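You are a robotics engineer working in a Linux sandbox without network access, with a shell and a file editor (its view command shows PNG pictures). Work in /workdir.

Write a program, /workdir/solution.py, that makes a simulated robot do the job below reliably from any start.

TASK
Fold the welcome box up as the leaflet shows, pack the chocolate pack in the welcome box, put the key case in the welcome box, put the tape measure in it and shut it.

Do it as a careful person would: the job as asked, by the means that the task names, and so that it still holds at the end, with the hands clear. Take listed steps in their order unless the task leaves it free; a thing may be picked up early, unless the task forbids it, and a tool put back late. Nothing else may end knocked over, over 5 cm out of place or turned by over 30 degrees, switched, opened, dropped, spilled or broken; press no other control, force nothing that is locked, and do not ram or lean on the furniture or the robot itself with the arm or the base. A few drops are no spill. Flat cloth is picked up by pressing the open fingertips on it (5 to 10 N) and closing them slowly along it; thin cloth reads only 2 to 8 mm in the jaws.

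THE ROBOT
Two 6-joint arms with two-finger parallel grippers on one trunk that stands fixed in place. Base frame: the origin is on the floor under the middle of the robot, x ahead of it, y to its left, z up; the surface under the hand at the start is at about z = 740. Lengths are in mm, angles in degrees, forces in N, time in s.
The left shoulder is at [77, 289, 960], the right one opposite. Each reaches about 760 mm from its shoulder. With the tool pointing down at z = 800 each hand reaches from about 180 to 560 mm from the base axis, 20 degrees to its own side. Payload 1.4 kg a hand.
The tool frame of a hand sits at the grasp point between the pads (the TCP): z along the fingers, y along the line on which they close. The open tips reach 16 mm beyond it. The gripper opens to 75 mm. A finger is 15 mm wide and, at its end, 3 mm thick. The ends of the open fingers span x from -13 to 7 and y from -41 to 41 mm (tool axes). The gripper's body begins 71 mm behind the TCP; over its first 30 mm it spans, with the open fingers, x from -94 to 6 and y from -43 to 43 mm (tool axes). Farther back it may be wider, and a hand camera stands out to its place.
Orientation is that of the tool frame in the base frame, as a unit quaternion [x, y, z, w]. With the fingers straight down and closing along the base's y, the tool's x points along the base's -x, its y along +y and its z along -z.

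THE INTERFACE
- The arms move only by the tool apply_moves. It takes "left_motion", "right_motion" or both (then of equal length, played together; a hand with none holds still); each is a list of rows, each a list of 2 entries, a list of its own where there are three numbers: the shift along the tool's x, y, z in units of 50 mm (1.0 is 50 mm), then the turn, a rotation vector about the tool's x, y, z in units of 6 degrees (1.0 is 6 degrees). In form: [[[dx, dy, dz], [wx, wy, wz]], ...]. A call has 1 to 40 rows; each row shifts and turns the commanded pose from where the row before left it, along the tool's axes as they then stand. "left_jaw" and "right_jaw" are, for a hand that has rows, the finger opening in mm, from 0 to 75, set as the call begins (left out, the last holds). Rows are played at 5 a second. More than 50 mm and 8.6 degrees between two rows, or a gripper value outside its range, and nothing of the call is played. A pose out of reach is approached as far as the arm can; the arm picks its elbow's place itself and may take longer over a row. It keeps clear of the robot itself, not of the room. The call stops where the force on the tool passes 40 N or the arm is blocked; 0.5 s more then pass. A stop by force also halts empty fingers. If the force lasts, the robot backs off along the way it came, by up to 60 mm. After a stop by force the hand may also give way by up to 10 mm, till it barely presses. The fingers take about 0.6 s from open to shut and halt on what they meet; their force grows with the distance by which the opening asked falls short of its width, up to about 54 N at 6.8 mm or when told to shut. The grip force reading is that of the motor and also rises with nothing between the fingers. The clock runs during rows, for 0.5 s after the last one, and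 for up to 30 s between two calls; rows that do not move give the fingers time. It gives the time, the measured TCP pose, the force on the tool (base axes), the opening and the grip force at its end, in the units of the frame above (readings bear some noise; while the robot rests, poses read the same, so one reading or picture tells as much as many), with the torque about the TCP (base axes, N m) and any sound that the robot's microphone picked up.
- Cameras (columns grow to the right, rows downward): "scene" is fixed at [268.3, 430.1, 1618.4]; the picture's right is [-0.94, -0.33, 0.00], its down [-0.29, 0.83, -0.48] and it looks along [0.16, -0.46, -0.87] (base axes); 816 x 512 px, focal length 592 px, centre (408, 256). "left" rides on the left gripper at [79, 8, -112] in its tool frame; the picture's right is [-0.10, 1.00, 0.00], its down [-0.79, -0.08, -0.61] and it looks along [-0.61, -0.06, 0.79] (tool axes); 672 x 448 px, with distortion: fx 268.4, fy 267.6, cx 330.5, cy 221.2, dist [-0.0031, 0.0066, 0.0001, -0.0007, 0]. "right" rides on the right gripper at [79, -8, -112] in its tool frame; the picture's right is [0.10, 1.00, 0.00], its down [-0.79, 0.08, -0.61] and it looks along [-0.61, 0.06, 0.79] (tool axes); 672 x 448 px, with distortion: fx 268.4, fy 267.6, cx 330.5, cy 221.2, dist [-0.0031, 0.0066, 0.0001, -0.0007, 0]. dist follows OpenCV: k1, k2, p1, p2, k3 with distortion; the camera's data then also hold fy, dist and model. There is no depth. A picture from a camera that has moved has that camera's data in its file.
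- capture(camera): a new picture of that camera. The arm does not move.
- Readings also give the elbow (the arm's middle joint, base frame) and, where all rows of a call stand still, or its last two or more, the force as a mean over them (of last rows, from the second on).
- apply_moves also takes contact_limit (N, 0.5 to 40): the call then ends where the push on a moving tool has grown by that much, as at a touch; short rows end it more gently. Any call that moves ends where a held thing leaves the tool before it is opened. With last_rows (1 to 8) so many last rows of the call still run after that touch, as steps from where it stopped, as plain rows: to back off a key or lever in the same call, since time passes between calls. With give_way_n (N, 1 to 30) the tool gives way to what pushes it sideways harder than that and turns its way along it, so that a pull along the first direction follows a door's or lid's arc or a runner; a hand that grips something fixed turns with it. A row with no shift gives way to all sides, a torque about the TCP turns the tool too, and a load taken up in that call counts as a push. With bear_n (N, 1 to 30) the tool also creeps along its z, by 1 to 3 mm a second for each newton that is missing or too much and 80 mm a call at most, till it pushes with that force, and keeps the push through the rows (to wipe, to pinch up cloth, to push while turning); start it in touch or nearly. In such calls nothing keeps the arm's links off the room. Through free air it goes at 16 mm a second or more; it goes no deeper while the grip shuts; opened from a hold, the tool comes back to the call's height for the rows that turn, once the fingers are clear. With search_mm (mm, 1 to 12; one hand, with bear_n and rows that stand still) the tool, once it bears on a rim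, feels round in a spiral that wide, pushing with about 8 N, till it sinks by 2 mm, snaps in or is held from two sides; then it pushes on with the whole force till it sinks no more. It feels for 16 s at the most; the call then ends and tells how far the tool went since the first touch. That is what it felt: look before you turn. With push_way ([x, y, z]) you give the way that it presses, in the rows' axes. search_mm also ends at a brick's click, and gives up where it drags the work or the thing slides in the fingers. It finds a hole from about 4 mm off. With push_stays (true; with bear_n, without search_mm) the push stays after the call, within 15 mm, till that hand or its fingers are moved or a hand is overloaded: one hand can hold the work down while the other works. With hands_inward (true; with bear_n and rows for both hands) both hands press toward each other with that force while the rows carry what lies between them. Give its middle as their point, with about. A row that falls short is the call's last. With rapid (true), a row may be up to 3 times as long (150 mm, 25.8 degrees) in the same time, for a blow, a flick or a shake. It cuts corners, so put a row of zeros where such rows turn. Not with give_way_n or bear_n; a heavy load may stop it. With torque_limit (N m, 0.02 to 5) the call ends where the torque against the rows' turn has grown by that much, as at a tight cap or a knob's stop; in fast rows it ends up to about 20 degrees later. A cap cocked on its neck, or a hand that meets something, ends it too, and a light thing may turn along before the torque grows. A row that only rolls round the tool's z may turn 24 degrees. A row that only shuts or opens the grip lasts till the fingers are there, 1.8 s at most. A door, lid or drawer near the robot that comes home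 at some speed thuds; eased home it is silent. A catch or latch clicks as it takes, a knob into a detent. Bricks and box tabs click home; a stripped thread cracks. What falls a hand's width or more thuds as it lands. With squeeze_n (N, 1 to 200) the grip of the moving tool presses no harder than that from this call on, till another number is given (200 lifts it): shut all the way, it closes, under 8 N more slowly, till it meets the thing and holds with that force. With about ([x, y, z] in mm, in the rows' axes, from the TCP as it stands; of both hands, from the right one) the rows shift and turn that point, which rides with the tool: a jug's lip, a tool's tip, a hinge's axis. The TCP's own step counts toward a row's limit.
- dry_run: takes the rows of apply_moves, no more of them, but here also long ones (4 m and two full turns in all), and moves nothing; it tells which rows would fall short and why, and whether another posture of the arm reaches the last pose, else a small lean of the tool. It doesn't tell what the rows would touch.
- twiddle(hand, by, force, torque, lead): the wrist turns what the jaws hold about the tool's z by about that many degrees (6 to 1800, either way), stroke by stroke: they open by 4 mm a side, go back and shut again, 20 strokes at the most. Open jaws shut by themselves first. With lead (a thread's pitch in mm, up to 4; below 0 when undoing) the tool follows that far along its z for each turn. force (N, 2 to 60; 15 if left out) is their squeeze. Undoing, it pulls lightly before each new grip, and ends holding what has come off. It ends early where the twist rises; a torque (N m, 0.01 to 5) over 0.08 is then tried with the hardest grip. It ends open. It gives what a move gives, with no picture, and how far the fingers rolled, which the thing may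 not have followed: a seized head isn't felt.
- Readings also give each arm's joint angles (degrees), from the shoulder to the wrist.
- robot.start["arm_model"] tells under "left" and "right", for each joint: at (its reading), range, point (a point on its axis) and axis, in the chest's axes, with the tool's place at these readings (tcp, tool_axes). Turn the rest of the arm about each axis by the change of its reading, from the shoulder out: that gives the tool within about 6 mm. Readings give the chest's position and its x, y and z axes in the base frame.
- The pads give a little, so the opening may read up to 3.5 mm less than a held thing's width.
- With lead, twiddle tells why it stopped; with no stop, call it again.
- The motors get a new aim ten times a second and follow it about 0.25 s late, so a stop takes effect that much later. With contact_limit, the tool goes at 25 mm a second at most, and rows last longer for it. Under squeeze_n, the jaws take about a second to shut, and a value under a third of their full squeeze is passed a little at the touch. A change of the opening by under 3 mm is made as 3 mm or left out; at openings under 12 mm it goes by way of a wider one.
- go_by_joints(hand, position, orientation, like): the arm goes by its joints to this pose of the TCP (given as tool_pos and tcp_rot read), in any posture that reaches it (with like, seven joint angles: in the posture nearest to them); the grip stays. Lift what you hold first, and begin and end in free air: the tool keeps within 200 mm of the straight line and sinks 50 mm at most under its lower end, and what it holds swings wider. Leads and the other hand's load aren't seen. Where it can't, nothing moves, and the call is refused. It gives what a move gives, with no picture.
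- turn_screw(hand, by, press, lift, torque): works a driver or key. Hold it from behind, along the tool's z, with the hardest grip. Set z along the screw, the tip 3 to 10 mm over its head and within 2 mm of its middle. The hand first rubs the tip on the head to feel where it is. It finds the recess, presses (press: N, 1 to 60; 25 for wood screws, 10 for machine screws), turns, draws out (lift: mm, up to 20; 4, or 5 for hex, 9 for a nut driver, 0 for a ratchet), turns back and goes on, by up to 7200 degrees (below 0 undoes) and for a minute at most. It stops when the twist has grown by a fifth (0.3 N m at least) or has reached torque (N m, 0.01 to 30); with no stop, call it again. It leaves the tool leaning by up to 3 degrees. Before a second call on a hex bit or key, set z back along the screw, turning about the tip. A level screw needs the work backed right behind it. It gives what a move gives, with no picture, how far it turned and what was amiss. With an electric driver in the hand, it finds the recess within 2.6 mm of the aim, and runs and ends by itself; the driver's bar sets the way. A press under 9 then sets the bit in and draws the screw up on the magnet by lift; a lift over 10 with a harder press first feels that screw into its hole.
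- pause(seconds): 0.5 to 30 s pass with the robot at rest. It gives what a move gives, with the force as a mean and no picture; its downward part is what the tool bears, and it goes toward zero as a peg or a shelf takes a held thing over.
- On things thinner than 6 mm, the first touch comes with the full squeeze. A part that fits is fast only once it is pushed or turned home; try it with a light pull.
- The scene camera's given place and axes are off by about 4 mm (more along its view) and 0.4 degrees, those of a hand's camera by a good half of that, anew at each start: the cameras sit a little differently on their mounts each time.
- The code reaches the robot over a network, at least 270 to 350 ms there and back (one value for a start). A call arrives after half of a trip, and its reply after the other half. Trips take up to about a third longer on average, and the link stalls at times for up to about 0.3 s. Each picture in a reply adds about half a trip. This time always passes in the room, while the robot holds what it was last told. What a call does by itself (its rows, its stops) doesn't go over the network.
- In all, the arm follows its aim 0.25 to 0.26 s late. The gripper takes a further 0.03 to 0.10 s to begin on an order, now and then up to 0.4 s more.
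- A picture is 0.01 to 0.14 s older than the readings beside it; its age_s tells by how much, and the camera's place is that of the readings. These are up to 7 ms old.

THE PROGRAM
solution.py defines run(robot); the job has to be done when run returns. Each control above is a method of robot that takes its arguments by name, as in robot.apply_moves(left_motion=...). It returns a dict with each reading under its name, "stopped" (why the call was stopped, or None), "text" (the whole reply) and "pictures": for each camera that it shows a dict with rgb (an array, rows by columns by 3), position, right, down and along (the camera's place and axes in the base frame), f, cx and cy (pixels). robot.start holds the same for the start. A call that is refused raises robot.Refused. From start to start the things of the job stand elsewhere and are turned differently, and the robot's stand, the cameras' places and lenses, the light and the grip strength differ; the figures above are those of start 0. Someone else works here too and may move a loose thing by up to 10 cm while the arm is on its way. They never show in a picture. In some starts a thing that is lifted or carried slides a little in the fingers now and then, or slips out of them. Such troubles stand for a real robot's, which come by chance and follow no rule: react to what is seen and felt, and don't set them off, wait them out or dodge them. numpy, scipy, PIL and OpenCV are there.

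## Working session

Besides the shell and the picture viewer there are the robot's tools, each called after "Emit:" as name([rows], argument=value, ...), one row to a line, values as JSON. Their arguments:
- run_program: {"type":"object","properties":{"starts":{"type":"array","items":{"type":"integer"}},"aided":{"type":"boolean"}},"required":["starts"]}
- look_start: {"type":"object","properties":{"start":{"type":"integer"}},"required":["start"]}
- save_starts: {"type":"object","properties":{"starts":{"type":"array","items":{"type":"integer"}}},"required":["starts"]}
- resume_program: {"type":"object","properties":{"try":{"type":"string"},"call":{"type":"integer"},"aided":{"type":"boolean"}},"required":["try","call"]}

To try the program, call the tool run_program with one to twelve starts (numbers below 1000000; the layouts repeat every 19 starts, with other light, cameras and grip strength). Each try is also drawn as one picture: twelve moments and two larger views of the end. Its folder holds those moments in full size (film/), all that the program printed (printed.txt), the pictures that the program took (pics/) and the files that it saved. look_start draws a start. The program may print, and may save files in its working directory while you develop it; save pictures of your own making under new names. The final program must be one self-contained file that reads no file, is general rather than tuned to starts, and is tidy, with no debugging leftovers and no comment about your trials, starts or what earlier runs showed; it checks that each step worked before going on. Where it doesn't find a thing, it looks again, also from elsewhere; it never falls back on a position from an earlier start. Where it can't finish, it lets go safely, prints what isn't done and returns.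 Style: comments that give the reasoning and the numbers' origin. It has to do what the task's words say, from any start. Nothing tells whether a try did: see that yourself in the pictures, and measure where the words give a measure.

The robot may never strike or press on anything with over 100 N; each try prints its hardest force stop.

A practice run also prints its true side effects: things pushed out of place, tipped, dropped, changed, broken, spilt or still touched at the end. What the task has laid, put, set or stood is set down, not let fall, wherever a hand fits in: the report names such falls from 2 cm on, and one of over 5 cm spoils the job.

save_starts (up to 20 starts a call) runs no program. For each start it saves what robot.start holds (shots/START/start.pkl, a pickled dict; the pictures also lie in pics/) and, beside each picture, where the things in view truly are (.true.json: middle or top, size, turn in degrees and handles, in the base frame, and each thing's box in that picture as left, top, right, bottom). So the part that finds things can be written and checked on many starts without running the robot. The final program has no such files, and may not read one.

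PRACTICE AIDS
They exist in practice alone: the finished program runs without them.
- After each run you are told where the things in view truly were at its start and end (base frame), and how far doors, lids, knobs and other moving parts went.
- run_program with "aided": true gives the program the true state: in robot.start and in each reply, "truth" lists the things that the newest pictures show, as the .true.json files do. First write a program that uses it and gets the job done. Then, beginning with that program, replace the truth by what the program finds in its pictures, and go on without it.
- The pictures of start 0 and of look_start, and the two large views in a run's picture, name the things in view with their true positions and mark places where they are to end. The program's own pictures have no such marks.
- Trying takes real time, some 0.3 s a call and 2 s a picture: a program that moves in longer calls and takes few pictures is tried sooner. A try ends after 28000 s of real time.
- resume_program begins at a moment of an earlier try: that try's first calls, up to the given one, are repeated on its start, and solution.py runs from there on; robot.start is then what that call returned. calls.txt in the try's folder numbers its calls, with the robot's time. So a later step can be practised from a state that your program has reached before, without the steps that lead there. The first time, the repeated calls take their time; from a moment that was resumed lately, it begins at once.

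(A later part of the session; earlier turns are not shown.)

```bash
cd /workdir; cat dev/p/90_lid.py
```

```text
# ---------------------------------------------------------------- the lid

def tuck_frame(lid, tuck):
    return lid_frame(lid) @ pose([0, 0, LID], turn([0, -tuck, 0]))


def both(function):
    return {hand: function(hand) for hand in HANDS}


def open_lid(rig):
    """Bend the lid back, out of the way of the hands that pack."""
    hand, other = HANDS

    def holder(z):
        return floor_holder(rig, other, z)

    def against(lid):
        return inbox(rig, hand, carry(lid_frame(lid), [-7, 50, 100]), 0, 40, 78)

    rig.travel({other: holder(110), hand: inbox(rig, hand, (-20, 120, 180), 0, 40, 78)}, jaws=dict.fromkeys(HANDS, 0))
    rig.move({other: holder(15), hand: against(rig.angles["lid"] + 15)})
    rig.hold_down(other, holder(5), 15)
    angles = np.linspace(rig.angles["lid"], -50, 5)
    rig.angles["lid"] = -22
    rig.move({hand: [against(a) for a in angles]}, 100, push={hand: [box_vector(rig, hand, 2 * lid_frame(a)[:3, 0]) for a in angles]})
    rig.wait(8)
    rig.move({hand: [against(a) for a in (-30, -10, 10)]}, push={hand: np.zeros((3, 3))})
    rig.let_up()
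    rig.move({other: [holder(20), holder(120)], hand: [against(10), inbox(rig, hand, (-10, 150, 180), 0, 30, 78)]}, 160)
    rig.belief.box_moved(4, 2)


def swing_wings(rig):
    """Pinch both wings and fold them in. The hands' pulls cancel, so the box needs no holding."""
    lid = rig.angles["lid"]
    begin = both(lambda hand: rig.angles[hand + " wing"] + 8)

    def wing(hand, angle, lid, *place):
        return on_wing(rig, hand, angle, lid, 90, *place)

    rig.travel(both(lambda h: wing(h, begin[h], lid, 90, 70)), jaws=dict.fromkeys(HANDS, 50))
    rig.move(both(lambda h: wing(h, begin[h], lid)), 80)
    rig.move({}, jaws=dict.fromkeys(HANDS, 0), wait=4)
    state(rig, 'pinch %.1f %.1f' % (rig.width('left'), rig.width('right')))  # dev
    if min(rig.width(hand) for hand in HANDS) < 1:
        raise Snag("the fingers missed a wing")
    rig.angles.update({"lid": 3, "left wing": 52, "right wing": 52})
    rig.move(both(lambda h: [wing(h, a, lid) for a in np.linspace(begin[h], 70, 5)[1:]]), 140, push=dict.fromkeys(HANDS, -2 * UP))
    # The lid is brought upright on the way, where the next step reaches it best.
    rig.move(both(lambda h: [wing(h, 70, a) for a in np.linspace(lid, 16, 4)[1:]]), 80, push=dict.fromkeys(HANDS, -3 * UP))
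    for hand in HANDS:      # one at a time, or the wrists would meet
        rig.move({hand: [wing(hand, a, 16) for a in (80, 90, 100)]}, 120)
        state(rig, 'up')  # dev
        rig.wait(7)
        rig.move({hand: [wing(hand, a, 16) for a in (85, 70)]}, 140)
    rig.move(both(lambda h: wing(h, 55, 6)), 100, push=dict.fromkeys(HANDS, np.zeros(3)))
    rig.move({}, jaws=dict.fromkeys(HANDS, 24), wait=2)
    rig.move(both(lambda h: wing(h, 55, 6, 80, 70)))
    rig.belief.box_moved(5, 3)


def clamp_wings(rig):
    """Squeeze each wing almost flat against the lid between the jaws, so that it then stands square.

    The pads do not slide on card, so the front fingertip follows the arc of one point of the wing."""
    lid = rig.angles["lid"]

    def clamp(hand, wing, opening, lid=lid, radius=46.0, drawn=0.0):
        point = (opening / 2 - CARD / 2 - radius * sind(wing), 92.5 + radius * cosd(wing) + drawn, 64)
        return rig.belief.box() @ lid_frame(lid) @ sided(hand, point, -90, 57)

    def inward(hand, newtons):
        return box_vector(rig, hand, (0, -newtons, 0))

    begin = min(rig.angles[hand + " wing"] for hand in HANDS)
    rig.travel(both(lambda h: clamp(h, begin, 60, drawn=40)), jaws=dict.fromkeys(HANDS, 60))
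    rig.move(both(lambda h: clamp(h, begin, 60, drawn=4)))
    rig.angles.update({"lid": 5, "left wing": 90, "right wing": 90})
    rig.move(both(lambda h: [clamp(h, a, 60) for a in np.linspace(begin, 105, 5)[1:]]), 60, push=both(lambda h: inward(h, 2.5)))
    state(rig, 'in')  # dev
    for wing, opening in ((120, 48), (134, 39), (146, 30), (156, 21)):
        rig.move(both(lambda h: clamp(h, wing, opening)), 60, jaws=dict.fromkeys(HANDS, opening), wait=1,
                 push=both(lambda h: inward(h, np.clip(rig.firmer(h) @ inward(h, 1), 1, 6))))
        state(rig, str(wing))  # dev
    rig.move(both(lambda h: clamp(h, 156, 21, 10)), 100)
    state(rig, 'clamped')  # dev
    rig.wait(SET_TIME)
    rig.move(both(lambda h: clamp(h, 125, 48, 8)), jaws=dict.fromkeys(HANDS, 48), push=dict.fromkeys(HANDS, np.zeros(3)), wait=1)
    rig.move(both(lambda h: [clamp(h, 90, 56, 8), clamp(h, 90, 56, 8, drawn=60)]), 80, jaws=dict.fromkeys(HANDS, 56))
    rig.belief.box_moved(5, 3)


TUCK_REST = 55.0    # a crease springs back to 0.6 of the angle that it was held at, here 94 degrees


def crease_tuck(rig):
    """Fold the tuck flap. The lid is leant back as the flap comes down, or the wrist could not follow it."""
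    hand, other = HANDS
    lid, tuck = rig.angles["lid"], rig.angles["tuck"]

    def on_tuck(lid, tuck, v=60.0, radius=33.0):
        return rig.belief.box() @ tuck_frame(lid, tuck) @ sided(hand, (0, v, radius), -90, 36)

    rig.travel({other: on_front(rig, other, 90, 105), hand: on_tuck(lid, tuck, 125, 75)}, jaws={other: 30, hand: 50})
    rig.move({other: on_front(rig, other, 90), hand: on_tuck(lid, tuck)}, 100)
    rig.move({}, jaws=dict.fromkeys(HANDS, 0), wait=4)
    state(rig, 'pinch %.1f %.1f' % (rig.width('left'), rig.width('right')))  # dev
    if min(rig.width(h) for h in HANDS) < 1:
        raise Snag("the fingers missed the tuck flap or the front wall")
    rig.angles.update(lid=0, tuck=TUCK_REST)
    stations = [s for s in ((9, 20), (2, 40), (-6, 60), (-15, 80), (-24, 100)) if s[1] > tuck + 8]
    rig.move({hand: [on_tuck(*s) for s in stations]}, 100)
    state(rig, 'creased')  # dev
    rig.wait(8)
    rig.move({hand: [on_tuck(-15, 80), on_tuck(-4, 62)]}, 140)
    rig.move({}, jaws={hand: 30, other: 24}, wait=2)
    rig.move({hand: on_tuck(-4, 62, 125, 75), other: on_front(rig, other, 90, 110)})
    rig.belief.box_moved(4, 2)


FORK = 40.0     # how far from the tuck flap's crease the fingertips bear on the flap and on the lid


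def fork(rig, point, opening, tilt, finger):
    """The low corner of the left hand's front (-1) or rear (1) fingertip on `point`, the jaws' line rising by `tilt` to the back."""
    middle = point - finger * opening / 2 * np.array([cosd(tilt), 0, sind(tilt)])
    return inbox(rig, "left", (middle[0], 5, middle[2]), -90, 42, 90 + tilt) @ pose([-6, 0, 0])


def on_lid(rig, lid, opening, tilt, off=CARD / 2):
    return fork(rig, carry(lid_frame(lid), [off, 0, LID - FORK]), opening, tilt, 1)


def flap_is_inside(rig, lid):
    """Whether the half shut box's outline fits better with the tuck flap behind the front wall than sticking out."""
    fit = expected_box(rig, [rig.view(hand) for hand in HANDS])[0]
    fit.state = fit.with_creases({"lid": lid, "tuck": 104})
    fit.climb()
    areas = [sum(map(View.cover, fit.views, fit.frames(fit.with_creases({"tuck": tuck})))) for tuck in (104, 75, 60, 45)]
    log('flap', np.round(areas - areas[0]), fit.state[:3] - fit.expected[:3])  # dev
    return np.argmax(areas) == 0


def backstop(rig, away):
    """The right hand's shut fingertips behind the back wall, or drawn `away` to the right by that share of 110 mm.

    The hand leans away from the box as far as the arm reaches, because the fingers thicken by 18 degrees."""
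    def leaning(lean, away):
        point = (HALF_DEPTH + 4.5 + 8 * away, 55 + 110 * away, 52 + 50 * away ** 2)
        return inbox(rig, "right", point, -90, 62 - 8 * away) @ pose(TIP, turn([lean * (away - 1), 0, 0])) @ pose(-TIP)

    return leaning(next((a for a in range(20, 0, -2) if rig.posture("right", leaning(a, 0))[1] > 7), 0), away)


def tuck_in(rig):
    """Push the jaws over the edge between lid and tuck flap, which bends the flap in, and swing the lid down.

    The flap has to be bent by 108 degrees to pass the front wall, but not for long: its spring is what keeps the lid shut.
    The fingertips slide freely on the card. So the lid is taken ahead until its spring holds it against the rear
    fingertip, which fixes both angles. The 3 N that this takes would slide the box, so the other hand pushes back."""
    hand, other = HANDS
    radius, opening = 42.0, 54.0

    def down_the_lid(tuck):
        return np.sqrt((opening - 2) ** 2 - (radius * sind(tuck)) ** 2) - radius * cosd(tuck)

    def astride(lid, tuck, off=CARD / 2):
        back, _, up = carry(lid_frame(lid), [0, 0, LID - down_the_lid(tuck)]) - carry(tuck_frame(lid, tuck), [0, 0, radius])
        # While the lid is nearly upright, the arm reaches only with the hand leaning toward the robot.
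        tilt = max(np.degrees(np.arctan2(up, back)), 16 - lid)
        return fork(rig, carry(tuck_frame(lid, tuck), [off, 0, radius]), opening, tilt, -1)

    def braced(push):
        return {hand: box_vector(rig, hand, push), other: box_vector(rig, other, (-0.8 * max(push[0], 0), 0, 0))}

    def springs(lid, tuck):
        # The flap's crease takes 4 N mm a degree, the lid's 4.8.
        on_flap = 4 * (tuck - TUCK_REST) / radius
        on_top = max(4.8 * lid - on_flap * (radius + LID * cosd(tuck)), 0) / (LID - down_the_lid(tuck))
        return braced(-on_flap * tuck_frame(lid, tuck)[:3, 0] - on_top * lid_frame(lid)[:3, 0])

    def firmer(most_back):
        back, _, up = rig.firmer(hand) @ rig.belief.box()[:3, :3]
        return braced((np.clip(back, 0, most_back), 0, np.clip(up, -8, -3)))

    above = astride(0, TUCK_REST, 25)
    rig.travel({hand: [rig.eased(hand, above @ pose([0, 0, -70])), above], other: [backstop(rig, 1), backstop(rig, 0.2)]},
               jaws={hand: opening, other: 0})
    rig.angles.update(lid=35, tuck=62)      # what they spring back to if this fails
    # In one quick move, before the lid's crease yields.
    stations = (0, TUCK_REST), (10, 60), (24, 66), (44, 76), (51, 88), (49, 102), (47, 118)
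    rig.move({hand: [astride(*s) for s in stations], other: [backstop(rig, 0.2)] + [backstop(rig, 0)] * 6}, 150,
             push=both(lambda h: [springs(*s)[h] for s in stations]))
    probe(rig, 'in', opening)  # dev
    opening = 50.0
    for lid in (50, 56, 62):
        rig.move({hand: astride(lid, 118)}, 120, jaws={hand: opening}, push=firmer(4))
        probe(rig, str(lid), opening)  # dev
    # The flap's end is now about 15 mm below the front wall's top; the lid runs some 4 degrees ahead of the hand.
    for lid, wider, tilt in ((68, 58, 22), (70, 70, 8)):
        rig.move({hand: on_lid(rig, lid, wider, tilt)}, 100, jaws={hand: wider}, push=firmer(0))
        probe(rig, 'open', wider)  # dev
    rig.travel({other: [backstop(rig, 0.5), backstop(rig, 1)]})
    rig.travel({other: lookout(rig, other)}, jaws={other: 75})
    if not flap_is_inside(rig, 70):
        raise Snag("the tuck flap stayed outside")


def lift_lid(rig):
    """Swing a half shut lid back up by the end of its tuck flap, and keep it there until its crease has set anew."""
    hand, lid, tuck = "left", rig.angles["lid"], rig.angles["tuck"]

    def under(angle, off=0.0, drawn=0.0):
        # The flap's end bears on the front finger's pad and gives way by 0.4 of the lid's turn.
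        # Tilted by more than 45 degrees, the wrist would meet the shelf.
        bent = tuck - 0.4 * (lid - angle)
        end = pose(carry(tuck_frame(angle, bent), [0, 0, TUCK]), turn([0, -min(angle + bent, 45), 0]))
        return rig.belief.box() @ end @ sided(hand, (35 - off, 45, drawn - 22), -90, 36)

    rig.travel({hand: under(lid, 12, 50)}, jaws={hand: 70})
    rig.move({hand: under(lid, 12)}, 80)
    state(rig, 'under', [hand])  # dev
    rig.angles.update(lid=3, tuck=tuck - 0.3 * lid)
    # Slowly, so that the crease yields on the way and the push stays too light to slide the box.
    for angles in np.linspace(lid, -12, 9).reshape(3, 3):
        rig.move({hand: [under(a) for a in angles]}, 25)
        state(rig, 'lifted', [hand])  # dev
    rig.wait(8)
    state(rig, 'held', [hand])  # dev
    rig.move({hand: [under(0, 15), under(0, 25, 60)]}, 100)
    rig.belief.box_moved(10, 4)


def shut_lid(rig):
    """Bring the tuck flap in, unless it is, and keep the lid pressed down with the rear fingertip until its crease has set."""
    hand = "left"
    if rig.angles["lid"] < 65:
        tuck_in(rig)
    else:
        rig.travel({hand: [rig.eased(hand, on_lid(rig, 70, 70, 8, off)) for off in (90, 10)]}, jaws={hand: 70})
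    rig.angles.update(lid=90, tuck=90)
    # The front finger is kept high and outside, where it cannot land on the front wall.
    rig.move({hand: [on_lid(rig, a, 70, tilt) for a, tilt in ((76, 0), (83, -6), (90, -10))]}, 60, push={hand: [-5 * UP] * 3})
    state(rig, 'down', [hand])  # dev
    rig.move({}, push={hand: -12 * UP})
    rig.wait(SET_TIME)
    rig.move({}, push={hand: np.zeros(3)})
    rig.move({hand: on_lid(rig, 90, 70, -10, 70)}, 80)
    state(rig, 'left', [hand])  # dev
    rig.belief.box_moved(6, 4)
```

```bash
cd /workdir; cat dev/p/10_geom.py dev/p/20_arm.py dev/p/50_rig.py
```

```text
import re

import cv2
import numpy as np
from scipy import ndimage
from scipy.optimize import least_squares
from scipy.spatial.transform import Rotation

HANDS = ("left", "right")
SIDE = {"left": 1, "right": -1}
OTHER = {"left": "right", "right": "left"}
TABLE = 740.0   # height of the table; the calibration ties both arms to this plane
CARD = 2.7      # thickness of the card
TIP = np.array([-0.5, 0.0, 15.5])   # the middle of the shut fingertips' end, in the tool frame
PALM = np.array([6.0, 0.0, -71.0])  # the edge of the gripper's body between the fingers, on the camera's side
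UP = np.array([0.0, 0.0, 1.0])


class Snag(Exception):
    """A step went wrong; the hands back off, look and try again."""


class GiveUp(Exception):
    """A step could not be done in several tries."""


# ---------------------------------------------------------------- poses as 4 x 4 matrices

def pose(position=(0, 0, 0), rotation=None):
    T = np.eye(4)
    T[:3, 3] = position
    if rotation is not None:
        T[:3, :3] = rotation
    return T


def turn(vector):
    """The rotation matrix of a rotation vector in degrees."""
    v = np.radians(np.asarray(vector, float))
    angle = np.sqrt(v @ v)
    if angle < 1e-12:
        return np.eye(3)
    x, y, z = v / angle
    K = np.array([[0, -z, y], [z, 0, -x], [-y, x, 0]])
    return np.eye(3) + np.sin(angle) * K + (1 - np.cos(angle)) * K @ K


def turn_of(R):
    """The rotation vector, in degrees, of a rotation matrix."""
    return np.degrees(cv2.Rodrigues(np.ascontiguousarray(R))[0].ravel()) if np.trace(R) < 2.9 else \
        np.degrees(np.array([R[2, 1] - R[1, 2], R[0, 2] - R[2, 0], R[1, 0] - R[0, 1]]) * (9 - np.trace(R)) / 12)


def inv(T):
    return pose(-T[:3, :3].T @ T[:3, 3], T[:3, :3].T)


def carry(T, points):
    return np.asarray(points, float) @ T[:3, :3].T + T[:3, 3]


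def small(six):
    """A pose from three shifts and a rotation vector."""
    return pose(six[:3], turn(six[3:]))


def gap(A, B):
    """B as seen from A, as three shifts and a rotation vector."""
    D = inv(A) @ B
    return np.r_[D[:3, 3], turn_of(D[:3, :3])]


def between(A, B, t):
    return A @ small(t * gap(A, B))


def unit(v):
    v = np.asarray(v, float)
    return v / np.linalg.norm(v)


def sind(angle):
    return np.sin(np.radians(angle))


def cosd(angle):
    return np.cos(np.radians(angle))


DOWN = np.diag([-1.0, 1.0, -1.0])


def attitude(yaw=0.0, pitch=0.0, roll=0.0):
    """A hand that faces `yaw`, its fingers swung from straight down by `pitch` to its front and `roll` to its left."""
    return turn([0, 0, yaw]) @ turn([roll, 0, 0]) @ turn([0, -pitch, 0]) @ DOWN


# ---------------------------------------------------------------- the arms and their hidden errors

JOINTS = [0, 1, 3, 4, 5, 6]     # the third of the seven listed joints is a fixed dummy
# What a joint lags behind its aim through friction (degrees), as measured in free moves.
JOINT_LAG = np.array([0.08, 0.40, 0.40, 0.28, 0.24, 0.22])
# How far a joint gives per N m (degrees); the readings' torque against the lag shows 80 and 10 N m per radian.
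JOINT_GIVE = np.degrees(1 / np.array([80, 80, 80, 10, 10, 10]))
# Spread of an arm's hidden errors: joint zeros, mount of the arm, mount of the hand, sag per N m.
ARM_SPREAD = np.r_[[1.2, 2.5, 2.5, 2.5, 1.5, 2.5], [5] * 3, [0.7] * 3, [2] * 3, [0.5] * 3, [0.01, 0.15, 0.2, 0.6, 0.6, 0.6]]
ARM_STATES = len(ARM_SPREAD)


class Arm:
    """Kinematics of one arm. `errors` turn what the motors read into where the hand truly is."""

    def __init__(self, model, chest):
        self.zero = np.array(model["at"])[JOINTS]
        self.limits = np.array(model["range"], float)[JOINTS]
        self.limits[2, 0] = 36      # nearer to full stretch than 33 degrees at the elbow, the arm shakes and falls short
        self.points = carry(chest, np.array(model["point"])[JOINTS])
        self.axes = np.array([unit(chest[:3, :3] @ a) for a in np.array(model["axis"])[JOINTS]])
        self.tool = chest @ pose(model["tcp"], Rotation.from_matrix(np.array(model["tool_axes"]).T).as_matrix())

    def forward(self, q):
        """The tool's pose and each joint's point and axis."""
        R, t, points, axes = np.eye(3), np.zeros(3), [], []
        for point, axis, angle in zip(self.points, self.axes, q - self.zero):
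            points.append(R @ point + t)
            axes.append(R @ axis)
            step = turn(axis * angle)
            t, R = t + R @ (point - step @ point), R @ step
        return pose(t, R) @ self.tool, np.array(points), np.array(axes)

    def inverse(self, T, q):
        """Joint angles for a pose, starting from q, and their distance from the nearest stop (below 0: out of reach)."""
        q = np.array(q, float)
        for _ in range(40):
            now, points, axes = self.forward(q)
            miss = np.r_[T[:3, 3] - now[:3, 3], 200 * np.radians(turn_of(T[:3, :3] @ now[:3, :3].T))]
            if miss @ miss < 4e-4:
                return q, min((q - self.limits[:, 0]).min(), (self.limits[:, 1] - q).min())
            J = np.vstack([np.cross(axes, now[:3, 3] - points).T, 200 * axes.T])
            step = np.degrees(np.linalg.solve(J.T @ J + 4 * np.eye(6), J.T @ miss))
            q += step * min(1, 20 / abs(step).max())
            q[5] = (q[5] + 180) % 360 - 180
        return q, -99.0

    def giving(self, q, on_tool=TIP):
        """How far the command must lead each joint (degrees) per newton that a point of the tool pushes along x, y and z."""
        T, points, axes = self.forward(q)
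        return JOINT_GIVE[:, None] * np.cross(axes, carry(T, on_tool) - points) / 1000

    def weight(self, q):
        """Rough torque of the arm's own weight at each joint (N m), from guessed link masses."""
        T, p, axes = self.forward(q)
        masses = np.array([0, 1.4, 1.0, 0.45, 0.4, 0.7])
        middles = np.array([p[0], (p[1] + p[2]) / 2, (p[2] + p[3]) / 2, p[4], p[5], 0.8 * p[5] + 0.2 * T[:3, 3]])
        levers = np.array([masses[i:] @ (middles[i:] - p[i]) for i in range(6)])
        return (np.cross(levers, [0, 0, -9.81e-3]) * axes).sum(1)

    def mount(self, errors):
        return pose(self.points[0]) @ small(errors[6:12]) @ pose(-self.points[0])

    def true_pose(self, q, errors, weight=None):
        weight = self.weight(q) if weight is None else weight
        return self.mount(errors) @ self.forward(q + errors[:6] + errors[18:] * weight)[0] @ small(errors[12:18])

    def aim(self, T, q, errors):
        """The motor angles that truly bring the hand to T, and their distance from the stops."""
        bent, reach = self.inverse(inv(self.mount(errors)) @ T @ inv(small(errors[12:18])), q + errors[:6])
        q = bent - errors[:6]
        q = q - errors[18:] * self.weight(q)
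        return q, -99.0 if reach == -99.0 else min((q - self.limits[:, 0]).min(), (self.limits[:, 1] - q).min())


class Belief:
    """A Kalman filter over both arms' hidden errors, the scene camera's error and the box's place."""

    PART = {"left": slice(0, ARM_STATES), "right": slice(ARM_STATES, 2 * ARM_STATES),
            "scene": slice(2 * ARM_STATES, 2 * ARM_STATES + 6), "box": slice(2 * ARM_STATES + 6, 2 * ARM_STATES + 9)}

    def __init__(self):
        spread = np.r_[ARM_SPREAD, ARM_SPREAD, [4, 4, 6, 0.4, 0.4, 0.4], [30, 30, 10]]
        self.mean = np.zeros(len(spread))
        self.cov = np.diag(spread ** 2)

    def box(self, mean=None):
        """The box's frame: origin on the table under the middle of its floor, x to its back wall, y to its left."""
        x, y, yaw = (self.mean if mean is None else mean)[self.PART["box"]]
        return pose([x, y, TABLE], turn([0, 0, yaw]))

    def box_moved(self, shift, angle, to=None):
        """Forget the box's place by so many mm and degrees; `to` is where it is thought to be now."""
        part = self.PART["box"]
        self.cov[part, part] += np.diag([shift, shift, angle]) ** 2.0
        if to is not None:
            self.mean[part] = to

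    def box_seen(self, place, cov):
        part = self.PART["box"]
        self.cov[part, :], self.cov[:, part] = 0, 0
        self.mean[part], self.cov[part, part] = place, cov

    def linear(self, predict, parts):
        """A predicted pose and how it changes with the states of the named parts."""
        T = predict(self.mean)
        H = np.zeros((6, len(self.mean)))
        for part in parts:
            for i in range(self.PART[part].start, self.PART[part].stop):
                nudged = self.mean.copy()
                nudged[i] += 0.05
                H[:, i] = gap(T, predict(nudged)) / 0.05
        return T, H

    def learn(self, H, prior, change, posterior):
        """Take over a fit that moved a predicted pose by `change` and shrank its covariance to `posterior`."""
        gain = self.cov @ H.T @ np.linalg.inv(prior)
        self.mean = self.mean + gain @ change
        self.cov = self.cov - gain @ (prior - posterior) @ gain.T
        self.cov = (self.cov + self.cov.T) / 2


# ---------------------------------------------------------------- moving the hands by their true poses

ROW_TIME = 0.2


def tip_at(point, rotation, on_tool=TIP):
    """The tool pose that puts a point of the tool on `point`."""
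    return pose(np.asarray(point, float) - rotation @ on_tool, rotation)


class Rig:
    """Both arms and the cameras. Poses are true ones; the hidden errors and the joints' friction are made up for."""

    def __init__(self, robot):
        self.robot, self.reply = robot, robot.start
        axes = Rotation.from_matrix(np.array(self.reply["chest axes"]).T).as_matrix()
        self.arms = {h: Arm(self.reply["arm_model"][h], pose(self.reply["chest position"], axes)) for h in HANDS}
        self.belief = Belief()
        self.camera = dict(CAMERA_MOUNT)
        self.wanted, self.lead, self.command, self.goal, self.push = {}, {}, {}, {}, {}
        self.astray, self.holder, self.rolling = True, None, HANDS[0]
        self.clicks = dict.fromkeys(HANDS, 0)           # heard while each side wall was the one being rolled
        self.bearing = dict.fromkeys(HANDS, TIP)        # the point of each tool that pushes
        self.items, self.packed = {}, []                # where the things on the table were last seen; those in the box
        self.askew = {}                                 # where a thing lies that has fallen into the box
        self.seen = dict.fromkeys(CREASES, 0.0)         # the creases' angles as last seen
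        self.angles = dict(self.seen)                   # and as the steps since then should have left them
        self.regain()

    def errors(self, hand, mean=None):
        return (self.belief.mean if mean is None else mean)[Belief.PART[hand]]

    def read_pose(self, hand):
        return pose(self.reply[hand + "_tool_pos"], Rotation.from_quat(self.reply[hand + "_tcp_rot"]).as_matrix())

    def joints(self, hand, read=None):
        """Motor angles, from the tool's pose because that reads finer than the angles do."""
        listed = np.array(self.reply[hand + "_joint angles"])[JOINTS]
        return self.arms[hand].inverse(self.read_pose(hand) if read is None else read, listed)[0]

    def where(self, hand):
        return self.arms[hand].true_pose(self.joints(hand), self.errors(hand))

    def force(self, hand):
        return np.array(self.reply[hand + "_force"], float)

    def width(self, hand):
        return self.reply[hand + "_grip_width"]

    def take_over(self, hand):
        """Rows are steps from the commanded pose, which no reading tells: set it to where the hand is."""
        try:
            self.reply = self.robot.go_by_joints(hand=hand, position=list(self.reply[hand + "_tool_pos"]),
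                                                 orientation=list(self.reply[hand + "_tcp_rot"]),
                                                 like=list(self.reply[hand + "_joint angles"]))
        except self.robot.Refused:
            pass
        self.rest(hand)

    def rest(self, hand):
        self.command[hand], self.wanted[hand] = self.read_pose(hand), self.joints(hand)
        self.lead[hand], self.goal[hand], self.push[hand] = np.zeros(6), self.where(hand), np.zeros(3)

    def halt(self, commands):
        """Give up both hands' goals. `commands` are those that the robot still holds."""
        for hand in HANDS:
            self.rest(hand)
        self.command.update(commands)

    def tip(self, hand):
        return carry(self.where(hand), TIP)

    def load(self, hand):
        """The force that the fingertips put on what they touch, from how far the joints lag their command."""
        q = self.joints(hand)
        lag = self.arms[hand].inverse(self.command[hand], q)[0] - q - self.lead[hand]
        return np.linalg.lstsq(self.arms[hand].giving(q) / JOINT_LAG[:, None], lag / JOINT_LAG, rcond=None)[0]

    def firmer(self, hand):
        """The push that would have kept the fingertips on their goal against what they meet now."""
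        q = self.joints(hand)
        T, points, axes = self.arms[hand].forward(q)
        soft = np.cross(axes, carry(T, TIP) - points).T @ np.radians(self.arms[hand].giving(q))
        return self.push[hand] + np.linalg.solve(soft, carry(self.goal[hand], TIP) - self.tip(hand))

    def reach(self, hand, poses):
        """The least distance of any joint from its stop over these poses (degrees; below 0: out of reach)."""
        q, least = self.wanted[hand], np.inf
        for T in poses:
            q, room = self.arms[hand].aim(T, q, self.errors(hand))
            least = min(least, room)
            if room < 0:
                break
        return least

    def eased(self, hand, T, room=6.0):
        """The pose with its tips swung away from the shoulder just far enough to keep every joint `room` from its stop."""
        tip = carry(T, TIP)
        axis = unit(np.cross(tip - self.arms[hand].points[0], UP))
        for angle in range(0, 61, 4):
            swung = tip_at(tip, turn(angle * axis) @ T[:3, :3])
            if self.posture(hand, swung)[1] > room:
                return swung
        return T

    def posture(self, hand, T):
        """Motor angles for a pose, found from the rest posture turned toward it, and their distance from the stops."""
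        arm = self.arms[hand]
        was, now = arm.tool[:3, 3] - arm.points[0], T[:3, 3] - arm.points[0]
        q = arm.zero + [np.degrees(np.arctan2(np.cross(was, now) @ arm.axes[0], was[:2] @ now[:2])), 20, -10, -30, 0, 0]
        seed, _, axes = arm.forward(q)
        roll = turn_of(T[:3, :3] @ seed[:3, :3].T) @ axes[5]
        return arm.aim(T, q + [0, 0, 0, 0, 0, roll], self.errors(hand))

    def way(self, hand, T, start=None):
        """Poses up to T with the tips on a straight line and the wrist's joints turning evenly, clear of their stops."""
        start = self.goal[hand] if start is None else start
        first, last = self.posture(hand, start)[0], self.posture(hand, T)[0]
        poses = []
        for t in np.linspace(0, 1, 7)[1:-1]:
            even = self.arms[hand].true_pose(first + t * (last - first), self.errors(hand))
            straight = tip_at((1 - t) * carry(start, TIP) + t * carry(T, TIP), even[:3, :3])
            poses.append(self.eased(hand, straight, 3))
        return poses + [T]

    def _aim(self, hand, q):
        """The pose to command for motor angles q: they need a lead for the joints' friction and for the push."""
        arm = self.arms[hand]
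        self.wanted[hand] = q
        return arm.forward(q + self.lead[hand] + arm.giving(q, self.bearing[hand]) @ self.push[hand])[0]

    def _play(self, aims, jaws, holding=False, **options):
        """Play lists of commanded poses. A stop by force, or by the loss of what a hand is `holding`, is a snag."""
        count = max(len(a) for a in aims.values())
        moving, stops = {*aims, *jaws}, 0
        aims = {h: aims.get(h, [self.command[h]] * count) for h in HANDS}
        done = 0
        while done < count:
            rows, ends, before = {h: [] for h in HANDS}, [], dict(self.command)
            while done + len(ends) < count and len(rows["left"]) < 32:
                starts, goals = dict(self.command), {h: aims[h][done + len(ends)] for h in HANDS}
                gaps = np.array([gap(starts[h], goals[h]) for h in HANDS])
                # A row may shift by 50 mm and turn by 8.6 degrees.
                parts = int(max(np.linalg.norm(gaps[:, :3], axis=1).max() / 45, np.linalg.norm(gaps[:, 3:], axis=1).max() / 8)) + 1
                for hand in HANDS:
                    for part in range(parts):
                        T = between(starts[hand], goals[hand], (part + 1) / parts)
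                        step, self.command[hand] = gap(self.command[hand], T), T
                        rows[hand].append([(step[:3] / 50).tolist(), (step[3:] / 6).tolist()])
                ends.append(len(rows["left"]))
            try:
                self.hear(self.robot.apply_moves(**{h + "_motion": rows[h] for h in moving},
                                                 **{h + "_jaw": float(w) for h, w in jaws.items()}, **options))
            except self.robot.Refused as refusal:
                self.halt(before)
                raise Snag(f"a move was refused: {refusal}") from None
            stopped = self.reply["stopped"]
            if not stopped:
                # An arm that falls short of a pose keeps its command. Its soft joints make up for a few millimetres.
                if max(map(float, re.findall(r"short by ([\d.]+) mm", self.reply["text"])), default=0) > 12:
                    self.halt(dict(self.command))
                    raise Snag("an arm fell short of its pose")
                done += len(ends)
                continue
            # Any stop sets both commands to the measured poses. Two kinds are no reason to end the move: card that slides
            # between the fingers is taken for a thing lost, and a hand that bears on the box feels every jolt of the card.
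            self.astray, stops = True, stops + 1
            row = re.search(r"row (\d+)", stopped)
            slid = "left the tool" in stopped and not holding and stops <= 6
            jolted = "force" in stopped and stops <= 2 and any(f"({h} hand)" in stopped and self.push[h][2] < -8 for h in HANDS)
            if not slid and not jolted:
                self.halt({})
                raise Snag(stopped)
            self.command, moving = {h: self.read_pose(h) for h in HANDS}, set(HANDS)
            done += min(np.searchsorted(ends, int(row.group(1))), len(ends) - 1) if row else len(ends) - 1

    def hear(self, reply):
        self.reply = reply
        self.clicks[self.rolling] += str(reply.get("heard")).count("click")

    def locked(self, hand):
        """Whether both tabs of that side wall have clicked home."""
        return self.clicks[hand] >= 2

    def wait(self, seconds):
        self.hear(self.robot.pause(seconds=seconds))

    def regain(self):
        """With both hands in free air, make the commanded poses known again after a stop."""
        if self.astray:
            for hand in HANDS:
                self.take_over(hand)
            self.astray = False

    def move(self, paths, speed=120.0, jaws=None, wait=0, push=None, **options):
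        """Take each hand through its poses (lists of equal length, passed together) at `speed` mm/s.

        `push` gives the force that a hand's tips are to exert, for the last pose or for each; it lasts until it is changed."""
        jaws, push = jaws or {}, push or {}
        paths = {h: [self.goal[h]] + (list(p) if isinstance(p, list) else [p]) for h, p in paths.items()}
        legs = max([len(p) for p in paths.values()], default=2 if push else 0)
        braced = self.holder and OTHER[self.holder] in push and self.holder not in push
        paths.update({h: [self.goal[h]] * legs for h in (HANDS if braced else push) if h not in paths})
        forces = {}
        for hand in paths:
            asked = np.array(push.get(hand, self.push[hand]), float)
            forces[hand] = np.linspace(self.push[hand], asked, legs) if asked.ndim == 1 else np.vstack([self.push[hand], asked])
        if braced:
            # The hand that holds the box down takes half of the other's level push; the table's friction takes the rest.
            forces[self.holder][1:, :2] = -0.5 * forces[OTHER[self.holder]][1:, :2]
        dense = {h: [] for h in paths}
        for leg in range(1, legs):
            gaps = np.array([gap(p[leg - 1], p[leg]) for p in paths.values()])
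            shift, angle = np.linalg.norm(gaps[:, :3], axis=1).max(), np.linalg.norm(gaps[:, 3:], axis=1).max()
            rise = max(np.linalg.norm(f[leg] - f[leg - 1]) for f in forces.values())
            # A turn counts as 3 mm a degree. A row may turn 8.6 degrees at most, and each newton turns it by up to 1.5.
            count = int(np.ceil(max(max(shift, 3 * angle) / (speed * ROW_TIME), (angle + 1.5 * rise) / 6.5, 1e-6)))
            for hand, path in paths.items():
                f = forces[hand]
                dense[hand] += [(between(path[leg - 1], path[leg], t), f[leg - 1] + t * (f[leg] - f[leg - 1]))
                                for t in np.arange(1, count + 1) / count]
        angles = {}
        for hand, stations in dense.items():
            q, angles[hand] = self.wanted[hand], []
            for T, _ in stations:
                q, room = self.arms[hand].aim(T, q, self.errors(hand))
                if room < 0.5:
                    raise Snag(f"the {hand} hand cannot reach {np.round(T[:3, 3])} (joints {np.round(q)})")
                angles[hand].append(q)
        aims = {}
        for hand, qs in angles.items():
            aims[hand] = []
            for q, (_, force) in zip(qs, dense[hand]):
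                self.lead[hand] = np.clip(self.lead[hand] + 3 * (q - self.wanted[hand]), -JOINT_LAG, JOINT_LAG)
                self.push[hand] = force
                aims[hand].append(self._aim(hand, q))
            self.goal[hand] = paths[hand][-1]
        aims = {h: aims.get(h) or [self.command[h]] for h in {*aims, *jaws}}
        count = max(len(a) for a in aims.values()) + wait
        self._play({h: (a + a[-1:] * count)[:count] for h, a in aims.items()}, jaws, **options)

    def travel(self, stops, speed=180.0, **options):
        """Take the hands through free air by way of their stops."""
        paths = {}
        for hand, poses in stops.items():
            poses = poses if isinstance(poses, list) else [poses]
            paths[hand] = [T for start, end in zip([self.goal[hand]] + poses, poses) for T in self.way(hand, end, start)]
        count = max(len(p) for p in paths.values())
        self.move({h: (p + p[-1:] * count)[:count] for h, p in paths.items()}, speed, **options)

    def hold_down(self, hand, T, newtons):
        """Set shut fingertips on the box's floor at T, from just above, and keep them pressed there."""
        self.move({hand: T}, 40)
        self.move({}, push={hand: -newtons * UP})
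        self.holder = hand

    def let_up(self):
        hand, self.holder = self.holder, None
        self.move({}, push={hand: np.zeros(3)})

    def settle(self, *hands, within=0.8):
        """Nudge free hands until the readings put them on their goals."""
        for _ in range(3):
            off = [h for h in hands if np.linalg.norm(gap(self.goal[h], self.where(h))[:3]) > within]
            if not off:
                return
            aims = {}
            for hand in off:
                q = self.arms[hand].aim(self.goal[hand], self.wanted[hand], self.errors(hand))[0]
                miss, lead = q - self.joints(hand), self.lead[hand]
                # A joint that must turn back first has to cross its friction band.
                back = (miss * lead < 0) & (abs(miss) > 0.08)
                self.lead[hand] = np.clip(np.where(back, 0.7 * np.sign(miss) * JOINT_LAG, lead + 0.8 * miss), -1.5, 1.5)
                aims[hand] = [self._aim(hand, q)]
            self._play(aims, {})

    def look(self, name):
        return Picture(name, self.robot.capture(camera=name)["pictures"][name])

    def viewpoint(self, picture):
        """A function from the filter's state to the true pose of the camera that took a picture."""
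        if picture.name == "scene":
            return lambda mean: picture.given @ small(mean[Belief.PART["scene"]])
        hand, arm = picture.name, self.arms[picture.name]
        q = self.joints(hand, picture.given @ inv(CAMERA_MOUNT[hand]))
        weight = arm.weight(q)
        return lambda mean: arm.true_pose(q, self.errors(hand, mean), weight) @ self.camera[hand]

    def view(self, name):
        picture = self.look(name)
        return View(picture, self.viewpoint(picture)(self.belief.mean), self.camera.get(name))

    def sight_blank(self, picture):
        """Learn from the edges of the flat blank. Tells whether they were found where they were expected."""
        camera = self.viewpoint(picture)
        T, H = self.belief.linear(lambda mean: inv(self.belief.box(mean)) @ camera(mean), [picture.name, "box"])
        # Play in the joints shifts a hand's camera by about 0.7 mm and 0.15 degrees from picture to picture.
        play = [0.01] * 6 if picture.name == "scene" else [0.7] * 3 + [0.15] * 3
        prior = H @ self.belief.cov @ H.T + np.diag(play) ** 2
        change, cov, count = fit_flat_edges(picture, T, prior, *edge_points(PANELS)[:2])
        log('sight', picture.name, count, change)  # dev
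        if count >= 55:       # a clear view shows 100 to 230 edge points
            self.belief.learn(H, prior, change, cov)
        return count >= 55
```

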